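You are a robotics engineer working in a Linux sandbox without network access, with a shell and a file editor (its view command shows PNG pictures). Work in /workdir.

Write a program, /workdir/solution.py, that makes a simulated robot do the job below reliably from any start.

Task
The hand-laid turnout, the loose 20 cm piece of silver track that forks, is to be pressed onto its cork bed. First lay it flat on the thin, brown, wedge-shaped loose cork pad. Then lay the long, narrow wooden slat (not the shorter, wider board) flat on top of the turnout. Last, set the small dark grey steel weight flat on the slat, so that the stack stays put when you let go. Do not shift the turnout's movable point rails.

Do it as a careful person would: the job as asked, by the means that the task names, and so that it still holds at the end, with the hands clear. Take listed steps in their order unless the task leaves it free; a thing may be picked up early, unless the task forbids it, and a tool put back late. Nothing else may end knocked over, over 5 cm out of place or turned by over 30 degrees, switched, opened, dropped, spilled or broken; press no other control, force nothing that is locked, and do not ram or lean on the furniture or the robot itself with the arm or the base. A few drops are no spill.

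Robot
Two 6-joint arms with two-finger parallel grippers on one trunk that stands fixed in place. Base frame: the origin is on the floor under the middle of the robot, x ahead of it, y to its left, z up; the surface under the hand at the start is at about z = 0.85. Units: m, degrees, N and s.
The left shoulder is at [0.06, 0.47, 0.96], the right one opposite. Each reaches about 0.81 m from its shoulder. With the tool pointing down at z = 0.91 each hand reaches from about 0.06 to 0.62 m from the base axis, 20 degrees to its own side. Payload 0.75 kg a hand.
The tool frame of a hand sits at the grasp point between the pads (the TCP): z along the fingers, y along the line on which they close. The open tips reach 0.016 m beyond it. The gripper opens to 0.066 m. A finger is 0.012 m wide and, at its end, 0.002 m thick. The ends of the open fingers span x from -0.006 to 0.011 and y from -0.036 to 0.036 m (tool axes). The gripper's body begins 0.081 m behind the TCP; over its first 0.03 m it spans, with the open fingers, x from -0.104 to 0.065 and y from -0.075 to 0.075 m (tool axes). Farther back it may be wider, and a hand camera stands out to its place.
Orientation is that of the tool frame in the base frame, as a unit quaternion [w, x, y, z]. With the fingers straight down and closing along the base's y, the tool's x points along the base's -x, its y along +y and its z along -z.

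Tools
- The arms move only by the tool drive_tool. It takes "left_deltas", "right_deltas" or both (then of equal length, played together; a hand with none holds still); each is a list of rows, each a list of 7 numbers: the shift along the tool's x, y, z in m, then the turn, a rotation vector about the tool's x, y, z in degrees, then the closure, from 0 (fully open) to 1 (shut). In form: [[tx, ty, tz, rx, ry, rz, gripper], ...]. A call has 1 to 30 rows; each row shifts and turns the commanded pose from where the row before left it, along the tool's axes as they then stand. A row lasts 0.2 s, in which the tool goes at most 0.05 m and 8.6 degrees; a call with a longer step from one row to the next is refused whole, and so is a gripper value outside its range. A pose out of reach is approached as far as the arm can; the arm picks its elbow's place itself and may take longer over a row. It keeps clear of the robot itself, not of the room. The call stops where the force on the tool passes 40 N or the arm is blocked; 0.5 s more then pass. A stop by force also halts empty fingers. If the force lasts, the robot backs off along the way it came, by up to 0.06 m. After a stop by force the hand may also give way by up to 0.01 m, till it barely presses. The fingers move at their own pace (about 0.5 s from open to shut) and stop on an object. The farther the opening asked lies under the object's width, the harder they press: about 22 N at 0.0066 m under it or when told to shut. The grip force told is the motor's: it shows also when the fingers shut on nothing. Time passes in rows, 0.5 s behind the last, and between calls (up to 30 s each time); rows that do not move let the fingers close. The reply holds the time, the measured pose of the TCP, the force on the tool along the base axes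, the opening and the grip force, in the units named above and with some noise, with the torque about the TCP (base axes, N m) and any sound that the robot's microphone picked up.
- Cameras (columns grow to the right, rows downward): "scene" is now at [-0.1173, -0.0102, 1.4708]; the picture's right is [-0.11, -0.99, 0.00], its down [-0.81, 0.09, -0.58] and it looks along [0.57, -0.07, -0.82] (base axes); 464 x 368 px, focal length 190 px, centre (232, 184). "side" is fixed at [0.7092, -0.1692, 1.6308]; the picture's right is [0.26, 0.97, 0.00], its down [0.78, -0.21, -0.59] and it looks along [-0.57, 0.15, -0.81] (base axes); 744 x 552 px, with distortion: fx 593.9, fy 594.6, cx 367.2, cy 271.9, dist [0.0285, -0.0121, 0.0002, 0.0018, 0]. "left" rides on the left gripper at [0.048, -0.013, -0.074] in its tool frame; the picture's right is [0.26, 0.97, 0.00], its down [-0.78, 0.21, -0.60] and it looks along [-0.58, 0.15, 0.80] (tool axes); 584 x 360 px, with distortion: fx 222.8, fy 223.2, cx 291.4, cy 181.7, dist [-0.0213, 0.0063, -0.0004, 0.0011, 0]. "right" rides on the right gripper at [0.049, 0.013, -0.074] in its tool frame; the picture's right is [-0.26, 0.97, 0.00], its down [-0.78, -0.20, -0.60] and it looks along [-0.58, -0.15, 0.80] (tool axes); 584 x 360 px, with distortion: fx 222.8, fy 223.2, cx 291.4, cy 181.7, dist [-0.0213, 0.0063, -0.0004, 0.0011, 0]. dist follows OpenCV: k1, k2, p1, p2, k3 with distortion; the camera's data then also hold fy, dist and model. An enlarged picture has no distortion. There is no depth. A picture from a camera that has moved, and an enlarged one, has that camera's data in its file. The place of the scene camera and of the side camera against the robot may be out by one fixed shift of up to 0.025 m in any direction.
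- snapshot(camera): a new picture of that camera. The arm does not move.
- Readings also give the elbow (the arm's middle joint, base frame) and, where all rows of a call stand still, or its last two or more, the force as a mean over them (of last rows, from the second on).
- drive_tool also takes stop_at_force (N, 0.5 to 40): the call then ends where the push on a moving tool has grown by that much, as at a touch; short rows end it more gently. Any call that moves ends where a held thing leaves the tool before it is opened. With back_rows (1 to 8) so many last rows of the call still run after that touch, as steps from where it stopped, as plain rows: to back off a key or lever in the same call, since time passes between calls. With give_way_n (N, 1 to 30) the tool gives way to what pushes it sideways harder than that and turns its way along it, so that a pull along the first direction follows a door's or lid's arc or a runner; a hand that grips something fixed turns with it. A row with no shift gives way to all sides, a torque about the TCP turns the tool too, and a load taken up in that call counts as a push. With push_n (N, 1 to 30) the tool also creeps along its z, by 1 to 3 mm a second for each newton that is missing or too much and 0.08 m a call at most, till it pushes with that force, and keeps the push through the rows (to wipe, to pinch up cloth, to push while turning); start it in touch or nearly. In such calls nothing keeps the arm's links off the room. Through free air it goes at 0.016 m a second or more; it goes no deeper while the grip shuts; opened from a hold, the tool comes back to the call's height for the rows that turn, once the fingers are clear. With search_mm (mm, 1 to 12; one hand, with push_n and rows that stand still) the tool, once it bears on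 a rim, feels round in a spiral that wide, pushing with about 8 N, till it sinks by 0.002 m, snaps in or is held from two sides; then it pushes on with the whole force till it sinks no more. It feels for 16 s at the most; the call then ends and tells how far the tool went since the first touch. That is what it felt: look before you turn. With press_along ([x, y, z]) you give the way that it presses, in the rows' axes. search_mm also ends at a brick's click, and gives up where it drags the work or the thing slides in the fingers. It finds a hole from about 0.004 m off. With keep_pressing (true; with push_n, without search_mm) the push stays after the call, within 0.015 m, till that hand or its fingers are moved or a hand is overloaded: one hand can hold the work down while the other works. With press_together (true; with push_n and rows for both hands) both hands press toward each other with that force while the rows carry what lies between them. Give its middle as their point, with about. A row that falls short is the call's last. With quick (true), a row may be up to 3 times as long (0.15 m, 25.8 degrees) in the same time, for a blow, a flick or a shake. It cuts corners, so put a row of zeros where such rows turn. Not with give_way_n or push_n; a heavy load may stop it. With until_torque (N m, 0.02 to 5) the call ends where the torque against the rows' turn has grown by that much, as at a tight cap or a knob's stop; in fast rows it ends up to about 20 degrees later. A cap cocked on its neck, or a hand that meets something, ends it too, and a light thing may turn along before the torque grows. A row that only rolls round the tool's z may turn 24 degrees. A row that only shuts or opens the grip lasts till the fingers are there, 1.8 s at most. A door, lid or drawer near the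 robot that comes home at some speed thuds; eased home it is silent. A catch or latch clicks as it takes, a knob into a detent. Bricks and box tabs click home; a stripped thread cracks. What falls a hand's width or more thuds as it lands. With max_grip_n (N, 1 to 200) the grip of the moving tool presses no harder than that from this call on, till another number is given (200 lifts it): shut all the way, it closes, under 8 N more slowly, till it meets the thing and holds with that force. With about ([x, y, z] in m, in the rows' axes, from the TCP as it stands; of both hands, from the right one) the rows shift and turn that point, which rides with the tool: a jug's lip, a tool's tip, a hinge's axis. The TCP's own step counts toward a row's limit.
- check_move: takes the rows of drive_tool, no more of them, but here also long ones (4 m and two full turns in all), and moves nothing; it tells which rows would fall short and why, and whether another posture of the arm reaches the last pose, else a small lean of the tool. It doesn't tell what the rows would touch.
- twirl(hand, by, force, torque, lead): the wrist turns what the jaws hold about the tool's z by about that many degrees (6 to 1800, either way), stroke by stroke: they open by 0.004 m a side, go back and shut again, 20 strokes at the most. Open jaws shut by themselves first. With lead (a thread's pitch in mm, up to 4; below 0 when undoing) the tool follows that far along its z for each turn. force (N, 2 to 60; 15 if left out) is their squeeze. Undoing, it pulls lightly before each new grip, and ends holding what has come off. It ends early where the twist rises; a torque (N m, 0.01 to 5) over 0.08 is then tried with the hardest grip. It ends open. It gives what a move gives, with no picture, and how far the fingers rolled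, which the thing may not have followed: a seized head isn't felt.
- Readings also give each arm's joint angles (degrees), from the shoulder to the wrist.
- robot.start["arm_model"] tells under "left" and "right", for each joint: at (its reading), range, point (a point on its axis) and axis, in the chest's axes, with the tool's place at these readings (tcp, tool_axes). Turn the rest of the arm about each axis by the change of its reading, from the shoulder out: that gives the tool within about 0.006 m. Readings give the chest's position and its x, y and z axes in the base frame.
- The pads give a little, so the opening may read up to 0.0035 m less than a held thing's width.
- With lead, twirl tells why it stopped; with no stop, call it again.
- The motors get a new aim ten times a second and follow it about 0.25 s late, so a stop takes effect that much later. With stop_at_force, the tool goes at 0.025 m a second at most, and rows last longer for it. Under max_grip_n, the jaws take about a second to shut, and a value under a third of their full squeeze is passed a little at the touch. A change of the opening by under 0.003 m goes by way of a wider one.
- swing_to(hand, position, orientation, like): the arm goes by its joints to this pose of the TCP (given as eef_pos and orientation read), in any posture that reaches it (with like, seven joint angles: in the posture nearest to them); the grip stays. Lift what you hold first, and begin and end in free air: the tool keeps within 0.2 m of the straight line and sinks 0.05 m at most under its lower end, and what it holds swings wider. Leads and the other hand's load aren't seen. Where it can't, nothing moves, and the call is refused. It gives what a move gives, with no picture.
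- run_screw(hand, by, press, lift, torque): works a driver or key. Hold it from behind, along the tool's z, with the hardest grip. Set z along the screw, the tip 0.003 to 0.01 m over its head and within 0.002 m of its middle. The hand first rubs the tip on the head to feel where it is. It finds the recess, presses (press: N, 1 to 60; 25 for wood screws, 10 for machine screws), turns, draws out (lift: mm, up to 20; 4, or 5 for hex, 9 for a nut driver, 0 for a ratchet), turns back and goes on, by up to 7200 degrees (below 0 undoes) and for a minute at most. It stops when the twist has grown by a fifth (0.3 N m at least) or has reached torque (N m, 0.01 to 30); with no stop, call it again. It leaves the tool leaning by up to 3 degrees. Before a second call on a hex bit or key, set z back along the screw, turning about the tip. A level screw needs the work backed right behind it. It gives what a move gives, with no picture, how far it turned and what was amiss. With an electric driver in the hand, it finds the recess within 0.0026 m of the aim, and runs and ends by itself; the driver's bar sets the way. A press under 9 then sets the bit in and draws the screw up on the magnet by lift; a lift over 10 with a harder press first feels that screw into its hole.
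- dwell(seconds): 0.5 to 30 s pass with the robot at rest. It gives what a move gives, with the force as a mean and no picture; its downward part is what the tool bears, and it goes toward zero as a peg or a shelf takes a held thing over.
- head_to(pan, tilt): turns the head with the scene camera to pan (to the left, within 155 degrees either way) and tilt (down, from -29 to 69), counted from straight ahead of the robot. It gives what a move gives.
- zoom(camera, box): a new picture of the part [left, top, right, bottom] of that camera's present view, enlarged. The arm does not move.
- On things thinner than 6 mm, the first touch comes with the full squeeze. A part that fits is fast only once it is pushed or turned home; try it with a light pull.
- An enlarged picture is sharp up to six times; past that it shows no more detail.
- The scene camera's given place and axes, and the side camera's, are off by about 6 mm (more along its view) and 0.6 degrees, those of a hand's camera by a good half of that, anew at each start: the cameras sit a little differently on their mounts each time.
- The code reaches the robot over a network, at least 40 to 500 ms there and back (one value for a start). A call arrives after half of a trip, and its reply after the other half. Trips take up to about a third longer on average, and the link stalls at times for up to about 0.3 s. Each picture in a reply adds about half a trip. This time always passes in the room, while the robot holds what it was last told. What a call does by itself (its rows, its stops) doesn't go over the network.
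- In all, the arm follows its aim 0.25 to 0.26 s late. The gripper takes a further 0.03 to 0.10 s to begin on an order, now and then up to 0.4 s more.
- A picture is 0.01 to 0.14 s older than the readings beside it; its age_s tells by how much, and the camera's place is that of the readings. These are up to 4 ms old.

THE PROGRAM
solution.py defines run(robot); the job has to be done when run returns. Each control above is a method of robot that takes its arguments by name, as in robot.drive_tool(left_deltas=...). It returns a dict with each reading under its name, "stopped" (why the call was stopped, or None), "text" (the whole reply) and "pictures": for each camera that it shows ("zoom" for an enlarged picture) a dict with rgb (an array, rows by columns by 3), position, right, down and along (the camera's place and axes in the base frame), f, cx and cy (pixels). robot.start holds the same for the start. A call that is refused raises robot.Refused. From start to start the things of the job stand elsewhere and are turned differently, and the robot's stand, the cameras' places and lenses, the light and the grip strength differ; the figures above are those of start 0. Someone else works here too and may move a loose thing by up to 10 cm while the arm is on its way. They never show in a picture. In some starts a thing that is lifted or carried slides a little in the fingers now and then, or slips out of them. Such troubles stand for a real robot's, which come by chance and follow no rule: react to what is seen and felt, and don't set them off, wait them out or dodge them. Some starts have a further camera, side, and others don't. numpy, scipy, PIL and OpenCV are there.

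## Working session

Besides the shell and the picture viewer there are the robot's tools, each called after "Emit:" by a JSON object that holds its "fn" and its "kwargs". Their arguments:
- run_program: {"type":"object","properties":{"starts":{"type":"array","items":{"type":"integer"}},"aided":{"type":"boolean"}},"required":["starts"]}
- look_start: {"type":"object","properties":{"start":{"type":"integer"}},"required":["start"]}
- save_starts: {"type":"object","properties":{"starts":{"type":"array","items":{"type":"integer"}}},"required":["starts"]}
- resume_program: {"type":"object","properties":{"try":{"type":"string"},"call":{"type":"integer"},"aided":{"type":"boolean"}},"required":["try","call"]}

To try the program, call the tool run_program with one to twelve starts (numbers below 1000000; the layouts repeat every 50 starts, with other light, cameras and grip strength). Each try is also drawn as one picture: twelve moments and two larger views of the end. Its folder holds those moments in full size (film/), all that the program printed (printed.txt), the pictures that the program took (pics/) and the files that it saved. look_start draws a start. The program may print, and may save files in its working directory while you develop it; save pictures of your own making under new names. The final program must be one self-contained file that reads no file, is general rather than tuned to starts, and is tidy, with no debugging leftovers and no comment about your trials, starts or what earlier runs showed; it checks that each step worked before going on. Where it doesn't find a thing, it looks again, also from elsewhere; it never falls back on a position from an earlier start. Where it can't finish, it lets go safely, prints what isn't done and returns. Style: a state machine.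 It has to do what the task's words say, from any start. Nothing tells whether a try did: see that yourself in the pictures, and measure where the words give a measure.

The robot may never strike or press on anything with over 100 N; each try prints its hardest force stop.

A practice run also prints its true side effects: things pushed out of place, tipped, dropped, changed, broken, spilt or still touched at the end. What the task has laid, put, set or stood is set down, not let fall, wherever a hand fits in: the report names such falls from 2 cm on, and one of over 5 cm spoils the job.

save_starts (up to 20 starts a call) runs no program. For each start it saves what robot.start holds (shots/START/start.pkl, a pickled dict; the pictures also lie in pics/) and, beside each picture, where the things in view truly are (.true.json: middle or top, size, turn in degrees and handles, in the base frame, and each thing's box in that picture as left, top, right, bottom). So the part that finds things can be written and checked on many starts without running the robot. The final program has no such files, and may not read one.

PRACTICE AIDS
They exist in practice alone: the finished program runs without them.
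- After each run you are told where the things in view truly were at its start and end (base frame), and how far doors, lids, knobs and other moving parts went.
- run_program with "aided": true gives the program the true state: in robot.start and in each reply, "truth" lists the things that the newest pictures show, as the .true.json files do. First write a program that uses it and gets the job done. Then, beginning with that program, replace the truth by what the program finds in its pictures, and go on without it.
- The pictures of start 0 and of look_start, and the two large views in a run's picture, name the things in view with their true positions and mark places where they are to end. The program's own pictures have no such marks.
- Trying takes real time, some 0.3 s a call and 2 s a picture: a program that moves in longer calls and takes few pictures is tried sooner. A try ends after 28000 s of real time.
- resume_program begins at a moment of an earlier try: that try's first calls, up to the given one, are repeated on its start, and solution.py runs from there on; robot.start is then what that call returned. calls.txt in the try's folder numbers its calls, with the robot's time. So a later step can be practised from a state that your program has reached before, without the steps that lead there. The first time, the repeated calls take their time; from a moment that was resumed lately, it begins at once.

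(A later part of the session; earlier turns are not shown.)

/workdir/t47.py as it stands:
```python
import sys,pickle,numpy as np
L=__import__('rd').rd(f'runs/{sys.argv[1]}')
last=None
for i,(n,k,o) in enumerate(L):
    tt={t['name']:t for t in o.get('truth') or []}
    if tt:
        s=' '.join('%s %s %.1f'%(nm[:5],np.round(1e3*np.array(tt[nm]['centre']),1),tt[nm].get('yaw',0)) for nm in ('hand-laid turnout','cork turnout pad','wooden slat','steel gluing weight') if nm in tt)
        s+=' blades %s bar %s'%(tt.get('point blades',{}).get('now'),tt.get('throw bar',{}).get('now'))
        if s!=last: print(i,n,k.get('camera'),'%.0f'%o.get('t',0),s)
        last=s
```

```bash
cd /workdir; python3 sm.py 023; python3 t47.py 023_start78 | head -80; wc -l src/*.py
```

```text
023_start53 calls 152 carries 5 T(-2 1.4 -1 z854) S(-2 -0.6 0 z858) W(1 0.2 0 z870) padmove 1 blades 0.0/0.0 |  | regfail 0 
023_start55 calls 218 carries 8 T(5 1.6 0 z854) S(-6 -1.9 0 z858) W(0 0.0 0 z870) padmove 1 blades 0.0/0.0 | 115 the weight is not where it was; 137 right arm: stopped in row 11 (right hand): the held thing le; 158 the weight has slipped out; 180 the weight has slipped out | regfail 0 
023_start59 calls 180 carries 5 T(1 1.0 0 z854) S(-0 -0.2 0 z858) W(0 -0.0 0 z870) padmove 0 blades 0.0/0.0 |  | regfail 0 
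023_start64 calls 169 carries 5 T(2 -1.8 -3 z854) S(-4 -1.7 0 z858) W(-2 -0.3 2 z870) padmove 0 blades 0.1/0.1 |  | regfail 0 
023_start66 calls 197 carries 6 T(1 -1.0 0 z854) S(-1 -0.2 0 z858) W(1 -0.7 0 z870) padmove 0 blades 0.0/0.0 |  | regfail 0 
023_start68 calls 167 carries 6 T(2 2.0 0 z854) S(-2 1.8 0 z858) W(0 -1.4 0 z870) padmove 0 blades 0.0/0.0 | 41 the slat is not where it was | regfail 0 
023_start69 calls 199 carries 6 T(5 1.7 0 z854) S(-6 0.4 1 z858) W(0 0.0 0 z870) padmove 0 blades 0.0/0.0 | 59 left arm: stopped in row 5 (left hand): the held thing left  | regfail 0 
023_start72 calls 109 carries 3 T(7 1.2 1 z854) S(-2 -2.1 -1 z858) W(-1 0.1 0 z870) padmove 0 blades 0.0/0.0 |  | regfail 0 
023_start73 calls 213 carries 7 T(0 0.8 -1 z854) S(1 -1.9 -1 z858) W(-1 -0.5 0 z870) padmove 1 blades 0.0/0.0 | 12 the turnout is not where it was | regfail 0 
023_start76 calls 228 carries 8 T(-0 -0.1 0 z854) S(0 -0.5 0 z858) W(2 -1.4 0 z870) padmove 8 blades 0.0/0.0 | 12 the turnout is not where it was; 73 right arm: stopped in row 6 (right hand): the held thing lef; 130 left arm: stopped in row 9 (left hand): the held thing left  | regfail 0 
023_start78 calls 229 carries 8 T(6 10.3 21 z854) S(-2 -9.2 -20 z858) W(0 2.2 0 z870) padmove 1 blades 0.0/0.0 | 27 right arm: stopped in row 8 (right hand): the held thing lef; 48 right arm: stopped in row 15 (right hand): the held thing le; 143 right arm: stopped in row 6 (right hand): the held thing lef; 192 right arm: stopped in row 6 (right hand): the held thing lef | regfail 0 
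023_start79 calls 148 carries 5 T(-0 -0.1 0 z854) S(-1 0.6 1 z858) W(1 0.2 -1 z870) padmove 0 blades 0.0/0.0 | 12 the turnout is not where it was | regfail 0 
0 start None 0 hand- [359. -10. 851.] -90.0 cork  [ 413. -151.  851.] 157.0 woode [510.  86. 852.] -81.0 steel [294.  45. 860.] 25.0 blades 0.0 bar 0.0
2 swing_to None 3 hand- [359. -10. 851.] -90.0 cork  [ 413. -151.  851.] 157.0 woode [510.  86. 852.] -81.0 steel [294.  45. 860.] 25.0 blades None bar None
9 drive_tool None 31 hand- [359. -10. 851.] -90.0 cork  [ 413. -151.  851.] 157.0 woode [510.  86. 852.] -81.0 steel [294.  45. 860.] 25.0 blades 0.0 bar 0.0
25 drive_tool None 49 hand- [359. -11. 873.] -90.0 cork  [ 413. -151.  851.] 157.0 woode [510.  86. 852.] -81.0 steel [294.  45. 860.] 25.0 blades 0.0 bar 0.0
27 drive_tool None 52 hand- [365. -15. 851.] -92.0 cork  [ 413. -151.  851.] 157.0 woode [510.  86. 852.] -81.0 steel [294.  45. 860.] 25.0 blades 0.0 bar 0.0
30 swing_to None 59 hand- [365. -15. 851.] -92.0 cork  [ 413. -151.  851.] 157.0 woode [510.  86. 852.] -81.0 steel [294.  45. 860.] 25.0 blades None bar None
33 drive_tool None 64 hand- [365. -15. 851.] -92.0 cork  [ 413. -151.  851.] 157.0 woode [510.  86. 852.] -81.0 steel [294.  45. 860.] 25.0 blades 0.0 bar 0.0
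44 drive_tool None 77 hand- [365. -14. 851.] -92.0 cork  [ 413. -151.  851.] 157.0 woode [510.  86. 852.] -81.0 steel [294.  45. 860.] 25.0 blades 0.0 bar 0.0
45 drive_tool None 78 hand- [366. -13. 851.] -92.0 cork  [ 413. -151.  851.] 157.0 woode [510.  86. 852.] -81.0 steel [294.  45. 860.] 25.0 blades 0.0 bar 0.0
46 drive_tool None 80 hand- [366. -14. 871.] -92.0 cork  [ 413. -151.  851.] 157.0 woode [510.  86. 852.] -81.0 steel [294.  45. 860.] 25.0 blades 0.0 bar 0.0
48 drive_tool None 84 hand- [370.  20. 851.] -40.0 cork  [ 413. -151.  851.] 157.0 woode [510.  86. 852.] -81.0 steel [294.  45. 860.] 25.0 blades 0.0 bar 0.0
51 swing_to None 90 hand- [370.  20. 851.] -40.0 cork  [ 413. -151.  851.] 157.0 woode [510.  86. 852.] -81.0 steel [294.  45. 860.] 25.0 blades None bar 0.0
54 drive_tool None 96 hand- [370.  20. 851.] -40.0 cork  [ 413. -151.  851.] 157.0 woode [510.  86. 852.] -81.0 steel [294.  45. 860.] 25.0 blades 0.0 bar 0.0
73 drive_tool None 119 hand- [372.  18. 851.] -40.0 cork  [ 413. -151.  851.] 157.0 woode [510.  86. 852.] -81.0 steel [294.  45. 860.] 25.0 blades 0.0 bar 0.0
74 drive_tool None 120 hand- [373.  18. 851.] -40.0 cork  [ 413. -151.  851.] 157.0 woode [510.  86. 852.] -81.0 steel [294.  45. 860.] 25.0 blades 0.0 bar 0.0
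75 drive_tool None 122 hand- [373.  17. 873.] -40.0 cork  [ 413. -151.  851.] 157.0 woode [510.  86. 852.] -81.0 steel [294.  45. 860.] 25.0 blades 0.0 bar 0.0
77 drive_tool None 128 hand- [ 449. -100.  872.] 74.0 cork  [ 413. -151.  851.] 157.0 woode [510.  86. 852.] -81.0 steel [294.  45. 860.] 25.0 blades 0.0 bar 0.0
79 drive_tool None 130 hand- [ 411. -138.  873.] 74.0 cork  [ 413. -151.  851.] 157.0 woode [510.  86. 852.] -81.0 steel [294.  45. 860.] 25.0 blades 0.0 bar 0.0
80 drive_tool None 131 hand- [ 412. -140.  863.] 74.0 cork  [ 413. -151.  851.] 157.0 woode [510.  86. 852.] -81.0 steel [294.  45. 860.] 25.0 blades 0.0 bar 0.0
82 drive_tool None 133 hand- [ 411. -140.  860.] 74.0 cork  [ 413. -151.  851.] 157.0 woode [510.  86. 852.] -81.0 steel [294.  45. 860.] 25.0 blades 0.0 bar 0.0
83 drive_tool None 134 hand- [ 411. -141.  858.] 74.0 cork  [ 413. -151.  851.] 157.0 woode [510.  86. 852.] -81.0 steel [294.  45. 860.] 25.0 blades 0.0 bar 0.0
84 drive_tool None 135 hand- [ 411. -141.  857.] 74.0 cork  [ 413. -151.  851.] 157.0 woode [510.  86. 852.] -81.0 steel [294.  45. 860.] 25.0 blades -0.0 bar -0.0
85 drive_tool None 136 hand- [ 411. -141.  856.] 75.0 cork  [ 413. -151.  851.] 157.0 woode [510.  86. 852.] -81.0 steel [294.  45. 860.] 25.0 blades -0.0 bar -0.0
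86 drive_tool None 137 hand- [ 411. -141.  855.] 75.0 cork  [ 413. -151.  851.] 157.0 woode [510.  86. 852.] -81.0 steel [294.  45. 860.] 25.0 blades -0.0 bar -0.0
87 drive_tool None 138 hand- [ 411. -141.  854.] 75.0 cork  [ 413. -151.  851.] 157.0 woode [510.  86. 852.] -81.0 steel [294.  45. 860.] 25.0 blades 0.0 bar 0.0
104 drive_tool None 166 hand- [ 411. -141.  854.] 75.0 cork  [ 413. -151.  851.] 157.0 woode [511.  86. 852.] -81.0 steel [294.  45. 860.] 25.0 blades 0.0 bar 0.0
106 drive_tool None 169 hand- [ 411. -141.  854.] 75.0 cork  [ 413. -151.  851.] 157.0 woode [510.  85. 873.] -82.0 steel [294.  45. 860.] 25.0 blades 0.0 bar 0.0
108 drive_tool None 173 hand- [ 411. -141.  854.] 75.0 cork  [ 413. -151.  851.] 157.0 woode [368. -38. 874.] -15.0 steel [294.  45. 860.] 25.0 blades 0.0 bar 0.0
109 drive_tool None 174 hand- [ 411. -141.  854.] 75.0 cork  [ 413. -151.  851.] 157.0 woode [368. -37. 859.] -15.0 steel [294.  45. 860.] 25.0 blades 0.0 bar 0.0
111 drive_tool None 176 hand- [ 411. -141.  854.] 75.0 cork  [ 413. -151.  851.] 157.0 woode [369. -39. 859.] -15.0 steel [294.  45. 860.] 25.0 blades 0.0 bar 0.0
112 drive_tool None 177 hand- [ 411. -141.  854.] 75.0 cork  [ 413. -151.  851.] 157.0 woode [368. -39. 855.] -15.0 steel [294.  45. 860.] 25.0 blades 0.0 bar 0.0
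113 drive_tool None 178 hand- [ 411. -141.  854.] 75.0 cork  [ 413. -151.  851.] 157.0 woode [368. -39. 852.] -15.0 steel [294.  45. 860.] 25.0 blades 0.0 bar 0.0
116 drive_tool None 181 hand- [ 411. -141.  854.] 75.0 cork  [ 413. -151.  851.] 157.0 woode [368. -40. 852.] -15.0 steel [294.  45. 860.] 25.0 blades 0.0 bar 0.0
139 drive_tool None 212 hand- [ 411. -141.  854.] 75.0 cork  [ 413. -151.  851.] 157.0 woode [368. -41. 852.] -15.0 steel [294.  45. 860.] 25.0 blades 0.0 bar 0.0
141 drive_tool None 215 hand- [ 411. -141.  854.] 75.0 cork  [ 413. -151.  851.] 157.0 woode [369. -40. 875.] -15.0 steel [294.  45. 860.] 25.0 blades 0.0 bar 0.0
143 drive_tool None 218 hand- [ 411. -141.  854.] 75.0 cork  [ 413. -151.  851.] 157.0 woode [401. -91. 852.] -18.0 steel [294.  45. 860.] 25.0 blades 0.0 bar 0.0
161 drive_tool None 244 hand- [ 411. -141.  854.] 75.0 cork  [ 413. -151.  851.] 157.0 woode [401. -92. 852.] -19.0 steel [294.  45. 860.] 25.0 blades 0.0 bar 0.0
163 drive_tool None 246 hand- [ 411. -141.  854.] 75.0 cork  [ 413. -151.  851.] 157.0 woode [401. -92. 871.] -18.0 steel [294.  45. 860.] 25.0 blades 0.0 bar 0.0
164 snapshot right 0 hand- [ 411. -141.  854.] 75.0 cork  [ 413. -151.  851.] 157.0 woode [401. -92. 870.] -19.0 steel [294.  45. 860.] 25.0 blades 0.0 bar 0.0
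165 drive_tool None 249 hand- [ 411. -141.  854.] 75.0 cork  [ 413. -151.  851.] 157.0 woode [401. -92. 873.] -19.0 steel [294.  45. 860.] 25.0 blades 0.0 bar 0.0
167 drive_tool None 252 hand- [ 407. -149.  854.] 92.0 cork  [ 413. -151.  851.] 157.0 woode [ 409. -145.  874.] -19.0 steel [294.  45. 860.] 25.0 blades 0.0 bar 0.0
168 drive_tool None 254 hand- [ 406. -149.  854.] 94.0 cork  [ 413. -151.  851.] 157.0 woode [ 409. -146.  866.] -18.0 steel [294.  45. 860.] 25.0 blades 0.0 bar 0.0
170 drive_tool None 256 hand- [ 405. -149.  854.] 94.0 cork  [ 413. -152.  851.] 157.0 woode [ 409. -147.  862.] -18.0 steel [294.  45. 860.] 25.0 blades 0.0 bar 0.0
171 drive_tool None 256 hand- [ 405. -149.  854.] 94.0 cork  [ 413. -152.  851.] 157.0 woode [ 409. -147.  861.] -18.0 steel [294.  45. 860.] 25.0 blades 0.0 bar 0.0
172 drive_tool None 258 hand- [ 405. -149.  854.] 94.0 cork  [ 413. -152.  851.] 157.0 woode [ 408. -148.  859.] -18.0 steel [294.  45. 860.] 25.0 blades 0.0 bar 0.0
173 drive_tool None 258 hand- [ 405. -149.  854.] 95.0 cork  [ 413. -152.  851.] 157.0 woode [ 407. -147.  858.] -18.0 steel [294.  45. 860.] 25.0 blades 0.0 bar 0.0
190 drive_tool None 285 hand- [ 405. -149.  854.] 95.0 cork  [ 413. -152.  851.] 157.0 woode [ 407. -147.  858.] -18.0 steel [294.  46. 860.] 26.0 blades 0.0 bar 0.0
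192 drive_tool None 288 hand- [ 405. -149.  854.] 95.0 cork  [ 413. -152.  851.] 157.0 woode [ 407. -147.  858.] -18.0 steel [292.  44. 860.] 26.0 blades 0.0 bar 0.0
210 drive_tool None 319 hand- [ 405. -149.  854.] 95.0 cork  [ 413. -152.  851.] 157.0 woode [ 407. -147.  858.] -18.0 steel [292.  43. 860.] 26.0 blades 0.0 bar 0.0
212 drive_tool None 322 hand- [ 405. -149.  854.] 95.0 cork  [ 413. -152.  851.] 157.0 woode [ 407. -147.  858.] -18.0 steel [292.  42. 878.] 26.0 blades 0.0 bar 0.0
214 drive_tool None 326 hand- [ 405. -149.  854.] 95.0 cork  [ 413. -152.  851.] 157.0 woode [ 407. -147.  858.] -18.0 steel [ 446. -106.  881.] -18.0 blades 0.0 bar 0.0
216 drive_tool None 329 hand- [ 405. -149.  854.] 95.0 cork  [ 413. -152.  851.] 157.0 woode [ 407. -147.  858.] -18.0 steel [ 408. -145.  891.] -18.0 blades 0.0 bar 0.0
217 drive_tool None 330 hand- [ 405. -149.  854.] 95.0 cork  [ 413. -152.  851.] 157.0 woode [ 407. -147.  858.] -18.0 steel [ 409. -147.  886.] -18.0 blades 0.0 bar 0.0
219 drive_tool None 332 hand- [ 405. -149.  854.] 95.0 cork  [ 413. -152.  851.] 157.0 woode [ 407. -147.  858.] -18.0 steel [ 408. -147.  878.] -18.0 blades 0.0 bar 0.0
220 drive_tool None 333 hand- [ 405. -149.  854.] 95.0 cork  [ 413. -152.  851.] 157.0 woode [ 407. -147.  858.] -18.0 steel [ 408. -146.  876.] -18.0 blades 0.0 bar 0.0
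221 drive_tool None 334 hand- [ 405. -149.  854.] 95.0 cork  [ 413. -152.  851.] 157.0 woode [ 407. -147.  858.] -18.0 steel [ 408. -146.  875.] -18.0 blades 0.0 bar 0.0
222 drive_tool None 335 hand- [ 405. -149.  854.] 95.0 cork  [ 413. -152.  851.] 157.0 woode [ 407. -147.  858.] -18.0 steel [ 408. -147.  874.] -18.0 blades 0.0 bar 0.0
223 drive_tool None 336 hand- [ 405. -149.  854.] 95.0 cork  [ 413. -152.  851.] 157.0 woode [ 407. -147.  858.] -18.0 steel [ 408. -146.  873.] -18.0 blades 0.0 bar 0.0
224 drive_tool None 337 hand- [ 405. -149.  854.] 95.0 cork  [ 413. -152.  851.] 157.0 woode [ 407. -147.  858.] -18.0 steel [ 408. -145.  870.] -18.0 blades 0.0 bar 0.0
  319 src/a_base.py
  196 src/a_shapes.py
  314 src/b_arm.py
  566 src/c_job.py
   26 src/dev.py
   41 src/x_collect.py
   33 src/x_drop.py
   39 src/x_grasp.py
   21 src/x_ident.py
   42 src/x_inject.py
   28 src/x_pitch.py
 1625 total
```

```bash
cd /workdir; cat src/c_job.py
```

```text
# ---------------------------------------------------------------- the bench as a whole

class Scene:
    """What the head's camera shows: the map of the bench and the places of the things on it."""

    CLUTTER_HEIGHT = 0.032
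    # How far a thing may lie from its seat: lengthwise, sideways and turned.
    LEEWAY = {TURNOUT: (0.019, 0.0065, 5), SLAT: (0.014, 0.0045, 4), WEIGHT: (0.014, 0.0045, 12)}

    def __init__(self, robot):
        self.robot, self.places, self.earlier = robot, {}, {}
        robot.head_to(pan=0, tilt=52)
        whole = View(robot.snapshot(camera="scene")["pictures"]["scene"])
        size = np.array(whole.log.shape[1::-1]) * whole.focal[0] / 740
        middles = whole.project([(0.37, 0.215, BENCH_Z), (0.37, -0.205, BENCH_Z)])
        self.boxes = [[int(value) for value in (*(middle - size / 2), *(middle + size / 2))] for middle in middles]
        self.tilt, self.rise = np.eye(3), 0.0
        self.photograph()

    def photograph(self):
        self.pictures = [self.robot.zoom(camera="scene", box=box)["pictures"]["zoom"] for box in self.boxes]
        self.earlier, self.places = {**self.earlier, **self.places}, {}
        self._draw_map()

    def _draw_map(self):
        views = [View(picture) for picture in self.pictures]
        for view in views:
            view.pose = pose(view.eye + (0, 0, self.rise), self.tilt @ view.pose[:3, :3])
        self.bench = BenchMap(views)

    def calibrate(self, hand_views):
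        """Corrects the camera's tilt by pictures of the hands' cameras and its height by the things' sizes."""
        equations = [self.bench.register(view, search=True) for view in hand_views]
        self.tilt = turn(camera_tilt([equation for equation in equations if equation]))
        self._draw_map()
        for _ in range(2):
            scale = np.mean([shape.apparent_size(self.bench) or 1 for shape in (TURNOUT, SLAT)])
            self.rise += (self.bench.eye[2] - BENCH_Z) * (1 / scale - 1)
            note('calibrated', [e is not None for e in equations], turn_vector(self.tilt), round(scale, 4))
            self._draw_map()

    def locate(self, view, least=0.66):
        """Seeks the things that are still missing in a map, from the top of the stack down."""
        for shape in STACK[::-1]:
            if shape not in self.places:
                self._seek(shape, view, least)
            if shape in self.places:
                view = view.without(shape.body(self.places[shape], 0.001))

    def _seek(self, shape, view, least):
        earlier = self.earlier.get(shape)
        note(dump=('known', view, shape.name, earlier))
        place = shape.find(view, earlier, min(least, 0.54) if shape is WEIGHT else least)   # it may lie on its side
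        if place is not None:
            place = self._rest(shape, place, view.eye)
        if earlier is not None:     # within the stack, edges crowd and hide each other: what the hands knew holds
            covered = bool(self.load_on(shape, earlier))
            if place is None:
                place = earlier if covered else None
            elif (covered or earlier[2, 3] > BENCH_Z) and shape.near(earlier, place, (0.005, 0.0035, 3)):
                place = earlier
        if place is not None:
            self.places[shape] = place

    def _rest(self, shape, place, eye):
        """Slides a place along the line of sight until it rests on the bench or on a thing lower in the stack."""
        def at_level(level):
            sight = eye - (place @ shape.face)[:3, 3]
            x, y, _ = place[:3, 3] + sight * (level - place[2, 3]) / sight[2]
            return level_pose(x, y, level, yaw_of(place))

        for lower in STACK[:STACK.index(shape)][::-1]:
            if lower in self.earlier:
                lifted = at_level(self.earlier[lower][2, 3] + lower.height)
                if lower.near(self.earlier[lower], lifted, (lower.length / 2, lower.width / 2, np.inf)):
                    return lifted
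        return at_level(BENCH_Z)

    def load_on(self, shape, place):
        """The things later in the stack that lie on a thing at this place."""
        return [upper for upper in STACK[STACK.index(shape) + 1:] if upper in self.places
                and overlap(upper.footprint(self.places[upper]), shape.footprint(place))]

    def ground(self, shape, area):
        """The level of the highest top in an area, apart from this thing's own."""
        return max([place[2, 3] + other.height for other, place in self.places.items()
                    if other is not shape and overlap(area, other.footprint(place, 0.001))], default=BENCH_Z)

    def touches_stack(self, shape):
        """Whether a thing lies on or against one that is lower in the stack."""
        footprint = shape.footprint(self.places[shape], 0.005)
        return any(overlap(footprint, lower.footprint(self.places[lower])) for lower in STACK[:STACK.index(shape)])

    def seat(self, shape):
        """Where a thing belongs: centred on the one before it in the stack."""
        return self.places[below(shape)] @ pose((0, 0, below(shape).height))

    def _seated(self, shape):
        """Whether a thing is seen on its seat. One that already bears a load is given more leeway."""
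        if shape not in self.places or below(shape) not in self.places:
            return False
        place = self.places[shape]
        leeway = np.array(self.LEEWAY[shape]) * (1.4 if self.load_on(shape, place) else 1)
        return shape.near(self.seat(shape), place, leeway)

    def unseated(self):
        """The things from the first one on that is not seen to lie on its seat."""
        return next((STACK[index:] for index in range(1, len(STACK)) if not self._seated(STACK[index])), ())

    def _clutter(self, size):
        """Where the map shows something other than bare wood or the job's things, at least `size` mm thick."""
        mask = shrink(grow(~self.bench.wood, 4), 4) & self.bench.clear
        for shape, place in self.places.items():
            mask &= ~self.bench.covered_by(shape.body(place, 0.007))
        return grow(shrink(mask, size // 2), size // 2 - 2)

    def room(self, *ignored):
        """A function that tells how far places (complex) are from the bench's edge and from all other things."""
        bench = self.bench
        taken = self._clutter(8) | ~bench.clear
        for shape, place in self.places.items():
            if shape not in ignored:
                taken |= bench.covered_by(shape.footprint(place, 0.002))
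        if TURNOUT not in ignored:
            taken |= bench.covered_by(TURNOUT.footprint(self.seat(TURNOUT)))
        return bench.distance_to(taken)

    def highest_under(self, moved, way):
        """The level of the highest top that a thing passes over on its way through these places."""
        level, clutter = BENCH_Z, self._clutter(22)
        for place in way:
            swept = moved.footprint(raised(place, BENCH_Z - place[2, 3]), 0.012)
            if clutter[self.bench.covered_by(swept)].any():
                return BENCH_Z + self.CLUTTER_HEIGHT
            for shape, other in self.places.items():
                if shape is not moved and overlap(swept, shape.footprint(other)):
                    level = max(level, other[2, 3] + shape.height)
        return level


# ---------------------------------------------------------------- planning

def flat(place):
    """A place as a position and a heading, both complex."""
    return place[:3, 3] @ (1, 1j, 0), np.exp(1j * np.radians(yaw_of(place)))


class Grip:
    """How a hand takes a thing: at which of its holds, which way round, and leaning by how much."""

    def __init__(self, arm, shape, hold, flip, pitch):
        self.arm, self.shape, self.flip, self.pitch = arm, shape, flip, pitch
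        self.frame, self.width = hold
        self.offset = self.frame[0, 3]
        self.drags = shape is TURNOUT and pitch != 0    # in leaning fingers it pivots, and its far end stays down
        self.tapered = shape is TURNOUT and self.offset > 0     # clear of the point rails, but it may turn a little
        self.endwise = self.width == shape.length
        self.keys = [(shape, self.offset), (shape, self.offset, arm, flip, pitch)]

    @classmethod
    def choices(cls, arms, shape):
        return [cls(arm, shape, hold, flip, pitch) for arm in arms for hold in shape.holds
                for flip in (0, 180) for pitch in (0, -8, 8, -16, 16, -24, 24)]

    def hand(self, place):
        """The hand's pose on the thing: fingertips level with its underside, or higher on the tall weight."""
        height = 0.0043 * abs(np.sin(np.radians(self.pitch))) + (0.004 if self.shape is WEIGHT else 0)
        lean = pose(rotation=turn((0, -self.pitch, 0)))
        return place @ self.frame @ level_pose(0, 0, height, self.flip) @ lean @ FINGERS_DOWN @ pose(-TIP)

    def cost(self, start, goal, gain=0.0):
        """How awkward it is to carry the thing between flat places (also arrays of them); infinite if impossible.

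        `gain` is the reach that the hand may add at the goal by leaning.
        """
        pitch, length = np.radians(self.pitch), HAND_LENGTH + TIP[2]
        height = BENCH_Z + 0.025 + length * np.cos(pitch)
        tips = [position + self.offset * heading for position, heading in (start, goal)]
        facing = flat(self.frame)[1] * (-1 if self.flip else 1)
        twists = [np.angle(heading * facing / self.arm.bearing(tip)) for tip, (_, heading) in zip(tips, (start, goal))]
        twist, swing = np.maximum(np.abs(twists[0]), np.abs(twists[1])), twists[1] - twists[0]
        longest, possible = 0, twist < np.radians(155)
        for share in np.linspace(0, 1, 5):
            tip = tips[0] + share * (tips[1] - tips[0])
            ahead = np.exp(1j * (np.angle(self.arm.bearing(tip)) + twists[0] + share * swing))
            stretch = self.arm.stretch(tip - length * np.sin(pitch) * ahead, height)
            longest, possible = np.maximum(longest, stretch), possible & (stretch < Arm.FULL_STRETCH + share * gain)
        off_centre = (self.offset - self.shape.holds[0][0][0, 3]) / (0.003 if self.shape is TURNOUT else 0.01)
        if self.tapered:
            off_centre = 1.5 + self.offset / 0.04
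        cost = ((np.maximum(longest - self.arm.easy_stretch, 0) / 0.013) ** 3 + (self.pitch / 8) ** 2
                + (twist / np.radians(130)) ** 2 + np.abs(swing) / 4 + off_centre ** 2)
        if self.drags:
            cost = cost + 25 + np.abs(tips[1] - tips[0]) / 0.004 + np.abs(np.angle(goal[1] / start[1], deg=True))
        return np.where(possible, cost, np.inf)

    def cost_to_seat(self, start, seat):
        if self.drags or self.tapered:
            return np.full(np.shape(start[0]), np.inf)
        return self.cost(start, flat(seat), gain=0.03)

    def _lanes(self, scene):
        """The areas that the closing fingertips sweep, left and right of the thing, and the ground's level in each."""
        lane = np.array([(x, self.width / 2 + y, 0) for x in (-0.005, 0.005) for y in (-0.001, 0.007)])
        lanes = [carry(scene.places[self.shape] @ self.frame, lane * (1, side, 1)) for side in (1, -1)]
        return lanes, [scene.ground(self.shape, lane) for lane in lanes]

    def taking_cost(self, scene, room, failed):
        """The cost of earlier failures and of things under the fingers; a raised one could catch the point rails."""
        lanes, levels = self._lanes(scene)
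        rails = carry(scene.places[TURNOUT], POINT_RAILS)
        catches = any(level > BENCH_Z and overlap(lane, rails) for lane, level in zip(lanes, levels))
        space = room(np.mean(lanes, 1) @ (1, 1j, 0)).min()
        return (1.5 * sum(map(failed.count, self.keys)) + (max(0, 0.012 - space) / 0.0036) ** 2
                + (sum(levels) - 2 * BENCH_Z) / 0.0001 + 300 * catches)

    def footing(self, scene):
        """The thing's place as the fingers have to meet it.

        A thin thing may lean on what lies beside it: the lower fingertip then goes down to the ground
        and the other one stays just above its own. On the tall weight both stay above the higher one.
        """
        place, (left, right) = scene.places[self.shape], self._lanes(scene)[1]
        if self.shape is WEIGHT:
            return raised(place, max(0, max(left, right) - 0.002 - place[2, 3]))
        step = left - right + 0.001 * np.sign(round(left - right, 4))
        roll = pose(rotation=turn((np.degrees(np.arctan2(step, self.width + 0.008)), 0, 0)))
        return raised(place, min(left, right) + abs(step) / 2 - place[2, 3]) @ self.frame @ roll @ inverse(self.frame)


def free_spots(shape, room):
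    """The flat places where a thing can be put down on the bench, and what it costs that some are cramped."""
    xs, ys, yaws = np.meshgrid(np.arange(0.18, 0.5, 0.012), np.arange(-0.25, 0.25, 0.012), np.arange(0, 360, 15))
    positions, headings = (xs + 1j * ys).ravel(), np.exp(1j * np.radians(yaws.ravel()))
    corners = shape.footprint(np.eye(4)) @ (1, 1j, 0)
    outline = np.linspace(corners, np.roll(corners, -1), 12, endpoint=False).ravel()
    frame, width = shape.holds[0]
    fingers = frame[0, 3] + np.array([1j, -1j]) * (width / 2 + 0.008)
    space = room(positions + headings * np.append(outline, fingers)[:, None]).min(0)
    usable = space > 0.008
    return (positions[usable], headings[usable]), (np.maximum(0.025 - space[usable], 0) / 0.01) ** 2


def cheapest_spot(spots, costs):
    position, heading = spots[0][costs.argmin()], spots[1][costs.argmin()]
    return level_pose(position.real, position.imag, BENCH_Z, np.angle(heading, deg=True))


def plan_transfer(scene, arms, shape, aside, failed):
    """Options (cost, grip, goal, purpose) for the next carry of a thing.

    The goal is the thing's seat if one hand can well bring it there and it is not to go aside,
    else a free spot from where it can be brought there.
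    """
    place, room = scene.places[shape], scene.room(shape)
    grips = Grip.choices(arms, shape)
    seats = [scene.seat(shape if not aside else TURNOUT) @ level_pose(0, 0, 0, flip)
             for flip in range(0, 360, shape.period)]
    taking = {grip: grip.taking_cost(scene, room, failed) for grip in grips}
    options = [(taking[grip] + grip.cost_to_seat(flat(place), seat), grip, seat, "seat")
               for grip in grips for seat in seats if not aside]
    spots, cramped = free_spots(shape, room)
    if len(cramped) and all(cost > 8 for cost, *_ in options):
        onward = np.min([grip.cost_to_seat(spots, seat) for grip in grips for seat in seats], 0)
        detour = 8 + cramped + (np.minimum(onward, 60) if aside else onward)
        detour[np.abs(spots[0] - flat(place)[0]) < 0.02] = np.inf
        for grip in grips:
            costs = taking[grip] + grip.cost(flat(place), spots) + detour
            options.append((costs.min(), grip, cheapest_spot(spots, costs), "spot"))
    return options


def plan_tipping(scene, arms, failed):
    """Options for a weight that lies on its side: it is taken by its ends and rolled past its tipping point."""
< truncated lines 277-288 >
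...nd):
    """The cost of the best way to carry a load to a pose of the hand, and the pose at that way's bend.

    The load is to stay over the bench and, as it may sag or slip, not to pass over other things.
    """
    arm, shape, start = grip.arm, grip.shape, grip.arm.hand
    first, last, swing = flat(start)[0], flat(end)[0], arm.swing(start, end)
    xs, ys, shares = np.meshgrid(*[np.linspace(-0.12, 0.12, 9)] * 2, np.linspace(0, 1, 5))
    bends, shares = (first + last) / 2 + (xs + 1j * ys).ravel(), shares.ravel()
    hands, turns = [np.vstack([np.linspace(begin, middle, 20), np.linspace(middle, finish, 20)])
                    for begin, middle, finish in ((first, bends, last), (0, shares * swing, swing))]

    def track(point):
        return hands + (point @ (1, 1j, 0) - first) * np.exp(1j * np.radians(turns))

    def length_near(along, distance):
        places = track(carry(start @ held, (along * shape.length, 0, 0)))
        nearness = np.clip(1 - (distance(places[1:]) - shape.width / 2) / 0.015, 0, 1)
        return (np.abs(np.diff(places, axis=0)) * nearness).sum(0)

    cost = np.abs(bends - first) + np.abs(last - bends) + 0.02 * np.abs(shares - 0.5)
    cost += 20 * length_near(0, scene.bench.distance_to(~scene.bench.clear))
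    for room in (scene.room(shape), scene.room(shape, *STACK[:STACK.index(shape)])):
        cost += 2 * sum(length_near(along, room) for along in np.linspace(-0.47, 0.47, 6))
    wrist = carry(start, (0, 0, -HAND_LENGTH))
    stretch = arm.stretch(track(wrist), wrist[2])
    cost += 100 * np.maximum(stretch.max(0) - max(arm.easy_stretch + 0.02, stretch[[0, -1]].max()), 0)
    twists = arm.twist(start) + turns - np.angle(arm.bearing(hands) / arm.bearing(first), deg=True)
    cost += np.maximum(np.abs(twists).max(0) - 160, 0)
    bend, share = bends[cost.argmin()], shares[cost.argmin()]
    note('   way %.2f direct %.2f' % (cost.min(), cost[len(cost) // 2]), np.round(1e3 * (bend - (first + last) / 2)), share)
    return cost.min(), pose((bend.real, bend.imag, start[2, 3]), turn((0, 0, share * swing)) @ start[:3, :3])


# ---------------------------------------------------------------- the job

class Job:
    """A state machine: each state is a method that returns the next one."""

    MAX_TROUBLES, MAX_CARRIES = 16, 28
    CLEARANCE = 0.024                       # under a load, which may sag or slide in the fingers
    HIGHEST_CARRY = BENCH_Z + 0.045
    SHORT_BY = {TURNOUT: 0.0012, SLAT: 0.003, WEIGHT: 0.002}
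    LOOKOUTS = ((0.42, 0.22), (0.42, 0.05), (0.3, 0.05), (0.3, 0.22))

    def __init__(self, robot):
        self.robot = robot
        self.arms = [Arm(robot, side) for side in ("left", "right")]
        self.first_views = [(View(robot.start["pictures"][arm.side]), arm.joints) for arm in self.arms]
        self.scene = None
        self.grip = self.goal = None        # of the carry under way
        self.purpose = None                 # of that carry: "seat", "spot" or "back"
        self.held = None                    # the thing's pose in the hand's frame
        self.failed = []                    # the keys of the grips that ended in trouble
        self.doubted = {}                   # places at which a hand's camera has missed a thing
        self.weight_tipped = False          # whether the fingers have felt the weight lying on its side
        self.troubles = self.carries = 0

    def run(self):
        state = self.prepare
        while state:
            note(state.__name__)
            try:
                state = state()
            except (Trouble, self.robot.Refused, cv2.error, ValueError) as trouble:
                print(f"{state.__name__}: {trouble}")
                note('TROUBLE', trouble)
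                self.troubles += 1
                self.failed += self.grip.keys if self.grip else []
                state = self.recover if self.troubles < self.MAX_TROUBLES + 8 else self.report

    # ---- states

    def prepare(self):
        """Clears the head's view, maps the bench and ties the arms to that map."""
        for arm in self.arms:
            arm.park()
        self.scene = Scene(self.robot)
        self.scene.calibrate([view for view, _ in self.first_views])
        for arm, (view, joints) in zip(self.arms, self.first_views):
            if self.scene.bench.register(view, search=True):
                arm.learn(view, joints)
        return self.survey

    def survey(self):
        """Finds all things anew, with the hands clear."""
        self.scene.photograph()
        self.scene.locate(self.scene.bench)
        if self.troubles > self.MAX_TROUBLES or self.carries > self.MAX_CARRIES or not self.scene.unseated():
            return self.report
        return self.look_around if self.missing() else self.decide

    def look_around(self):
        """Seeks what the head's camera misses with the hands' cameras."""
        maps = [self.scene.bench]
        for arm in self.arms:
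            for x, y in self.LOOKOUTS:
                if self.missing():
                    arm.move(arm.within_reach(arm.upright(x, y, BENCH_Z + 0.16)), step=0.04)
                    maps.append(BenchMap([arm.look(self.scene.bench)]))
                    self.scene.locate(maps[-1])
            arm.park()
        for least in (0.6, 0.54, 0.48):     # a thing that leans on another shows its outline less well
            for view in maps:
                if self.missing():
                    self.scene.locate(view, least)
        if self.missing():
            raise Trouble("not found: " + ", ".join(self.missing()))
        return self.decide if self.scene.unseated() else self.report

    def decide(self):
        """Plans the next carry: the lowest thing that is not on its seat, or first what is in its way."""
        scene = self.scene
        shape, *later = scene.unseated()
        in_the_way = scene.load_on(shape, scene.places[shape]) + [
            other for other in later if other in scene.places
            and overlap(other.footprint(scene.places[other], 0.008), shape.footprint(scene.seat(shape)))]
        shape = max(in_the_way, key=STACK.index, default=shape)
        # Fingers that take a thing off the stack may drag what is under it, so that has to be seen bare again.
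        aside = bool(in_the_way) or scene.touches_stack(shape)
        if shape is WEIGHT and self.weight_tipped:
            options, self.weight_tipped = plan_tipping(scene, self.arms, self.failed), False
        else:
            options = plan_transfer(scene, self.arms, shape, aside, self.failed)
        cost, *plan = min(options, key=lambda option: option[0], default=(np.inf,))
        if np.isinf(cost):
            raise Trouble(f"no hand can bring the {shape.name} to its place")
        note('PLAN', shape.name, plan[0].arm.side, 'offset', round(plan[0].offset, 3), 'flip', plan[0].flip, 'pitch', plan[0].pitch, plan[2], plan[1][:3, 3], round(yaw_of(plan[1])), 'cost %.1f' % cost, 'endwise' * bool(plan[0].endwise))
        self.grip, self.goal, self.purpose = plan
        self.carries += 1
        return self.approach

    def approach(self):
        """Brings the open fingers down over the thing, looking twice whether it is still there."""
        grip, arm, shape = self.grip, self.grip.arm, self.grip.shape
        arm.asked_opening = grip.width + 0.016
        arm.move(arm.within_reach(raised(grip.hand(self.scene.places[shape]), 0.085)), step=0.04)
        self.confirm(shape)
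        hand = grip.hand(grip.footing(self.scene))
        clear = 0.024 if shape is WEIGHT else 0.009
        arm.move(raised(hand, clear + 0.025), raised(hand, clear + 0.005), step=0.012)
        self.confirm(shape)
        arm.settle(grip.hand(grip.footing(self.scene)), clear)
        return self.grasp

    def grasp(self):
        """Takes the thing by its sides; the thin ones need the fingertips down on what they lie on."""
        grip, arm, shape = self.grip, self.grip.arm, self.grip.shape
        place = grip.footing(self.scene)
        hand = grip.hand(place)
        note('   footing', turn_vector((inverse(self.scene.places[shape]) @ place)[:3, :3]), np.array(grip._lanes(self.scene)[1]) * 1e3 - 850)
        if shape is WEIGHT:
            place = self.scene.places[shape]
            arm.lower(hand)
        else:
            arm.touch(hand, grip.width + 0.008)
        if not arm.pinch(grip.width):
            self.weight_tipped = shape is WEIGHT and not grip.endwise and arm.pinch(shape.height)
            raise Trouble(f"the {shape.name} is not properly between the fingers")
        note('   grasped', gap(hand, arm.hand)[0] * 1e3, gap(hand, arm.hand)[1])
        along, _, up = carry(inverse(place), arm.hand[:3, 3]) - carry(inverse(place), hand[:3, 3])
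        self.held = inverse(hand) @ place @ pose((-along, 0, -up))
        arm.move(raised(arm.hand, 0.008), raised(arm.hand, self.CLEARANCE), step=0.008)
        self.check_load()
        return self.transport

    def transport(self):
        """Carries the thing over its goal. It stops beside a seat first, to see the support."""
        arm, shape = self.grip.arm, self.grip.shape
        if self.purpose == "seat":
            above = raised(self.goal @ inverse(self.held), 0.03)
            sides = [pose(self.goal[:3, :3] @ (0, side, 0) + above[:3, :3] @ (0.025, 0, 0) * (1, 1, 0)) @ above
                     for side in (0.05, -0.05)]
            self.travel(arm.within_reach(min(sides, key=lambda hand: 2 * abs(arm.bearing(flat(hand)[0]))
                                             + plan_way(self.scene, self.grip, self.held, arm.within_reach(hand))[0])))
            on_seat = inverse(self.scene.seat(shape)) @ self.goal
            self.confirm(below(shape), self.check_load())
            self.goal = self.scene.seat(shape) @ on_seat
        hand = self.hand_at_goal()
        self.travel(hand)
        arm.move(raised(hand, 0.013), step=0.01)
        self.check_load()
        arm.settle(hand, 0.008)
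        return self.set_down

    def set_down(self):
        """Lowers the thing onto its goal. On the stack it stops just short: rubbing would drag what lies there."""
        arm, shape = self.grip.arm, self.grip.shape
        arm.lower(raised(self.hand_at_goal(), self.SHORT_BY[shape] if self.goal[2, 3] > BENCH_Z else 0))
        landed = arm.hand @ self.held
        note('   landed', gap(self.goal, landed)[0] * 1e3, gap(self.goal, landed)[1])
        self.scene.places[shape] = level_pose(*landed[:2, 3], self.goal[2, 3], yaw_of(landed))
        return self.let_go

    def let_go(self):
        """Opens the fingers a little, draws them straight up and clears the view."""
        arm, self.held = self.grip.arm, None
        arm.set_opening(self.grip.width + 0.012)
        if arm.hand[2, 3] < BENCH_Z + 0.08:
            arm.move(raised(arm.hand, 0.01), raised(arm.hand, 0.03),
                     arm.within_reach(raised(arm.hand, 0.09)), step=0.015)
        arm.park()
        self.grip = None
        return self.survey

    def recover(self):
        """Puts back what the hand still holds, or puts it down on the spot if that has failed too."""
        if self.grip is None:
            for arm in self.arms:
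                arm.park()
            return self.survey if self.scene else self.prepare
        if not self.holding() or self.troubles > self.MAX_TROUBLES + 4:
            return self.let_go
        if self.purpose != "back":
            self.goal, self.purpose = self.scene.places[self.grip.shape], "back"
            return self.transport
        here = self.grip.arm.hand @ self.held
        self.goal = level_pose(*here[:2, 3], BENCH_Z, yaw_of(here))
        return self.set_down

    def report(self):
        left = self.scene.unseated() if self.scene else STACK[1:]
        for shape in left:
            print(f"Not done: the {shape.name} is not seen lying on the {below(shape).name}.")
        if not left:
            print("Done: turnout on the cork pad, slat on the turnout, weight on the slat.")

    # ---- steps and checks that the states share

    def missing(self):
        """The names of the things that the next carry needs and that have not been found."""
        needed = STACK[:len(STACK) - len(self.scene.unseated()) + 1]
        return [shape.name for shape in needed if shape not in self.scene.places]

    def holding(self):
        return self.held is not None and self.grip.arm.opening > self.grip.width - 0.004

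    def hand_at_goal(self):
        return self.grip.arm.leaning(self.goal @ inverse(self.held))

    def travel(self, hand):
        """Carries the load over to the hand's pose, just high enough to clear what lies on the way."""
        arm, shape = self.grip.arm, self.grip.shape
        way = [arm.hand, plan_way(self.scene, self.grip, self.held, hand)[1], hand]
        level = self.scene.highest_under(shape, [step @ self.held for step in arm.route(*way[1:], step=0.015)])
        for index, load in enumerate([step @ self.held for step in way]):
            lift = level + self.CLEARANCE - carry(load, shape.corners)[:, 2].min()
            way[index] = raised(way[index], min(lift, self.HIGHEST_CARRY - load[2, 3]))
        note('   travel', [round(1e3 * ((end @ self.held)[2, 3] - BENCH_Z)) for end in way])
        arm.move(*way, step=0.02)

    def confirm(self, shape, view=None):
        """Makes sure with the hand's camera that a thing still lies where it was, and corrects a small miss."""
        view = view or self.grip.arm.look(self.scene.bench)
        known = self.scene.places[shape]
        place, score, share = shape.fit(view, known)
        _, sideways, turned = shape.offset(known, place)
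        note(dump=('confirm', view, shape.name, known))
        note('   confirm', shape.name, shape.offset(known, place) * (1e3, 1e3, 1), 'score %.2f share %.2f' % (score, share))
        if share < 0.1:
            return
        if score < 0.55:
            vouched_for = shape in self.doubted and shape.near(self.doubted[shape], known, (0.002, 0.0015, 1.5))
            if not vouched_for or score < 0.25:
                self.doubted[shape] = known
                raise Trouble(f"the {shape.name} is not where it was")
        elif abs(sideways) > 0.002 or abs(turned) > 2.5:
            self.scene.places[shape] = known @ level_pose(0, sideways, 0, turned)

    def check_load(self):
        """Makes sure that the thing is still in the fingers; returns the hand's picture without it."""
        arm, shape = self.grip.arm, self.grip.shape
        if not self.holding():
            raise Trouble(f"the {shape.name} has slipped out")
        view = arm.look(self.scene.bench, shape.body(self.held, 0.004))
        note(dump=('load', view, shape.name, arm.hand @ self.held, arm.hand))
        if shape is WEIGHT and not self.grip.endwise:
            self.held = inverse(arm.hand) @ shape.fit_in_fingers(view, arm.hand @ self.held)
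        return view.without(shape.body(arm.hand @ self.held, 0.002))
```

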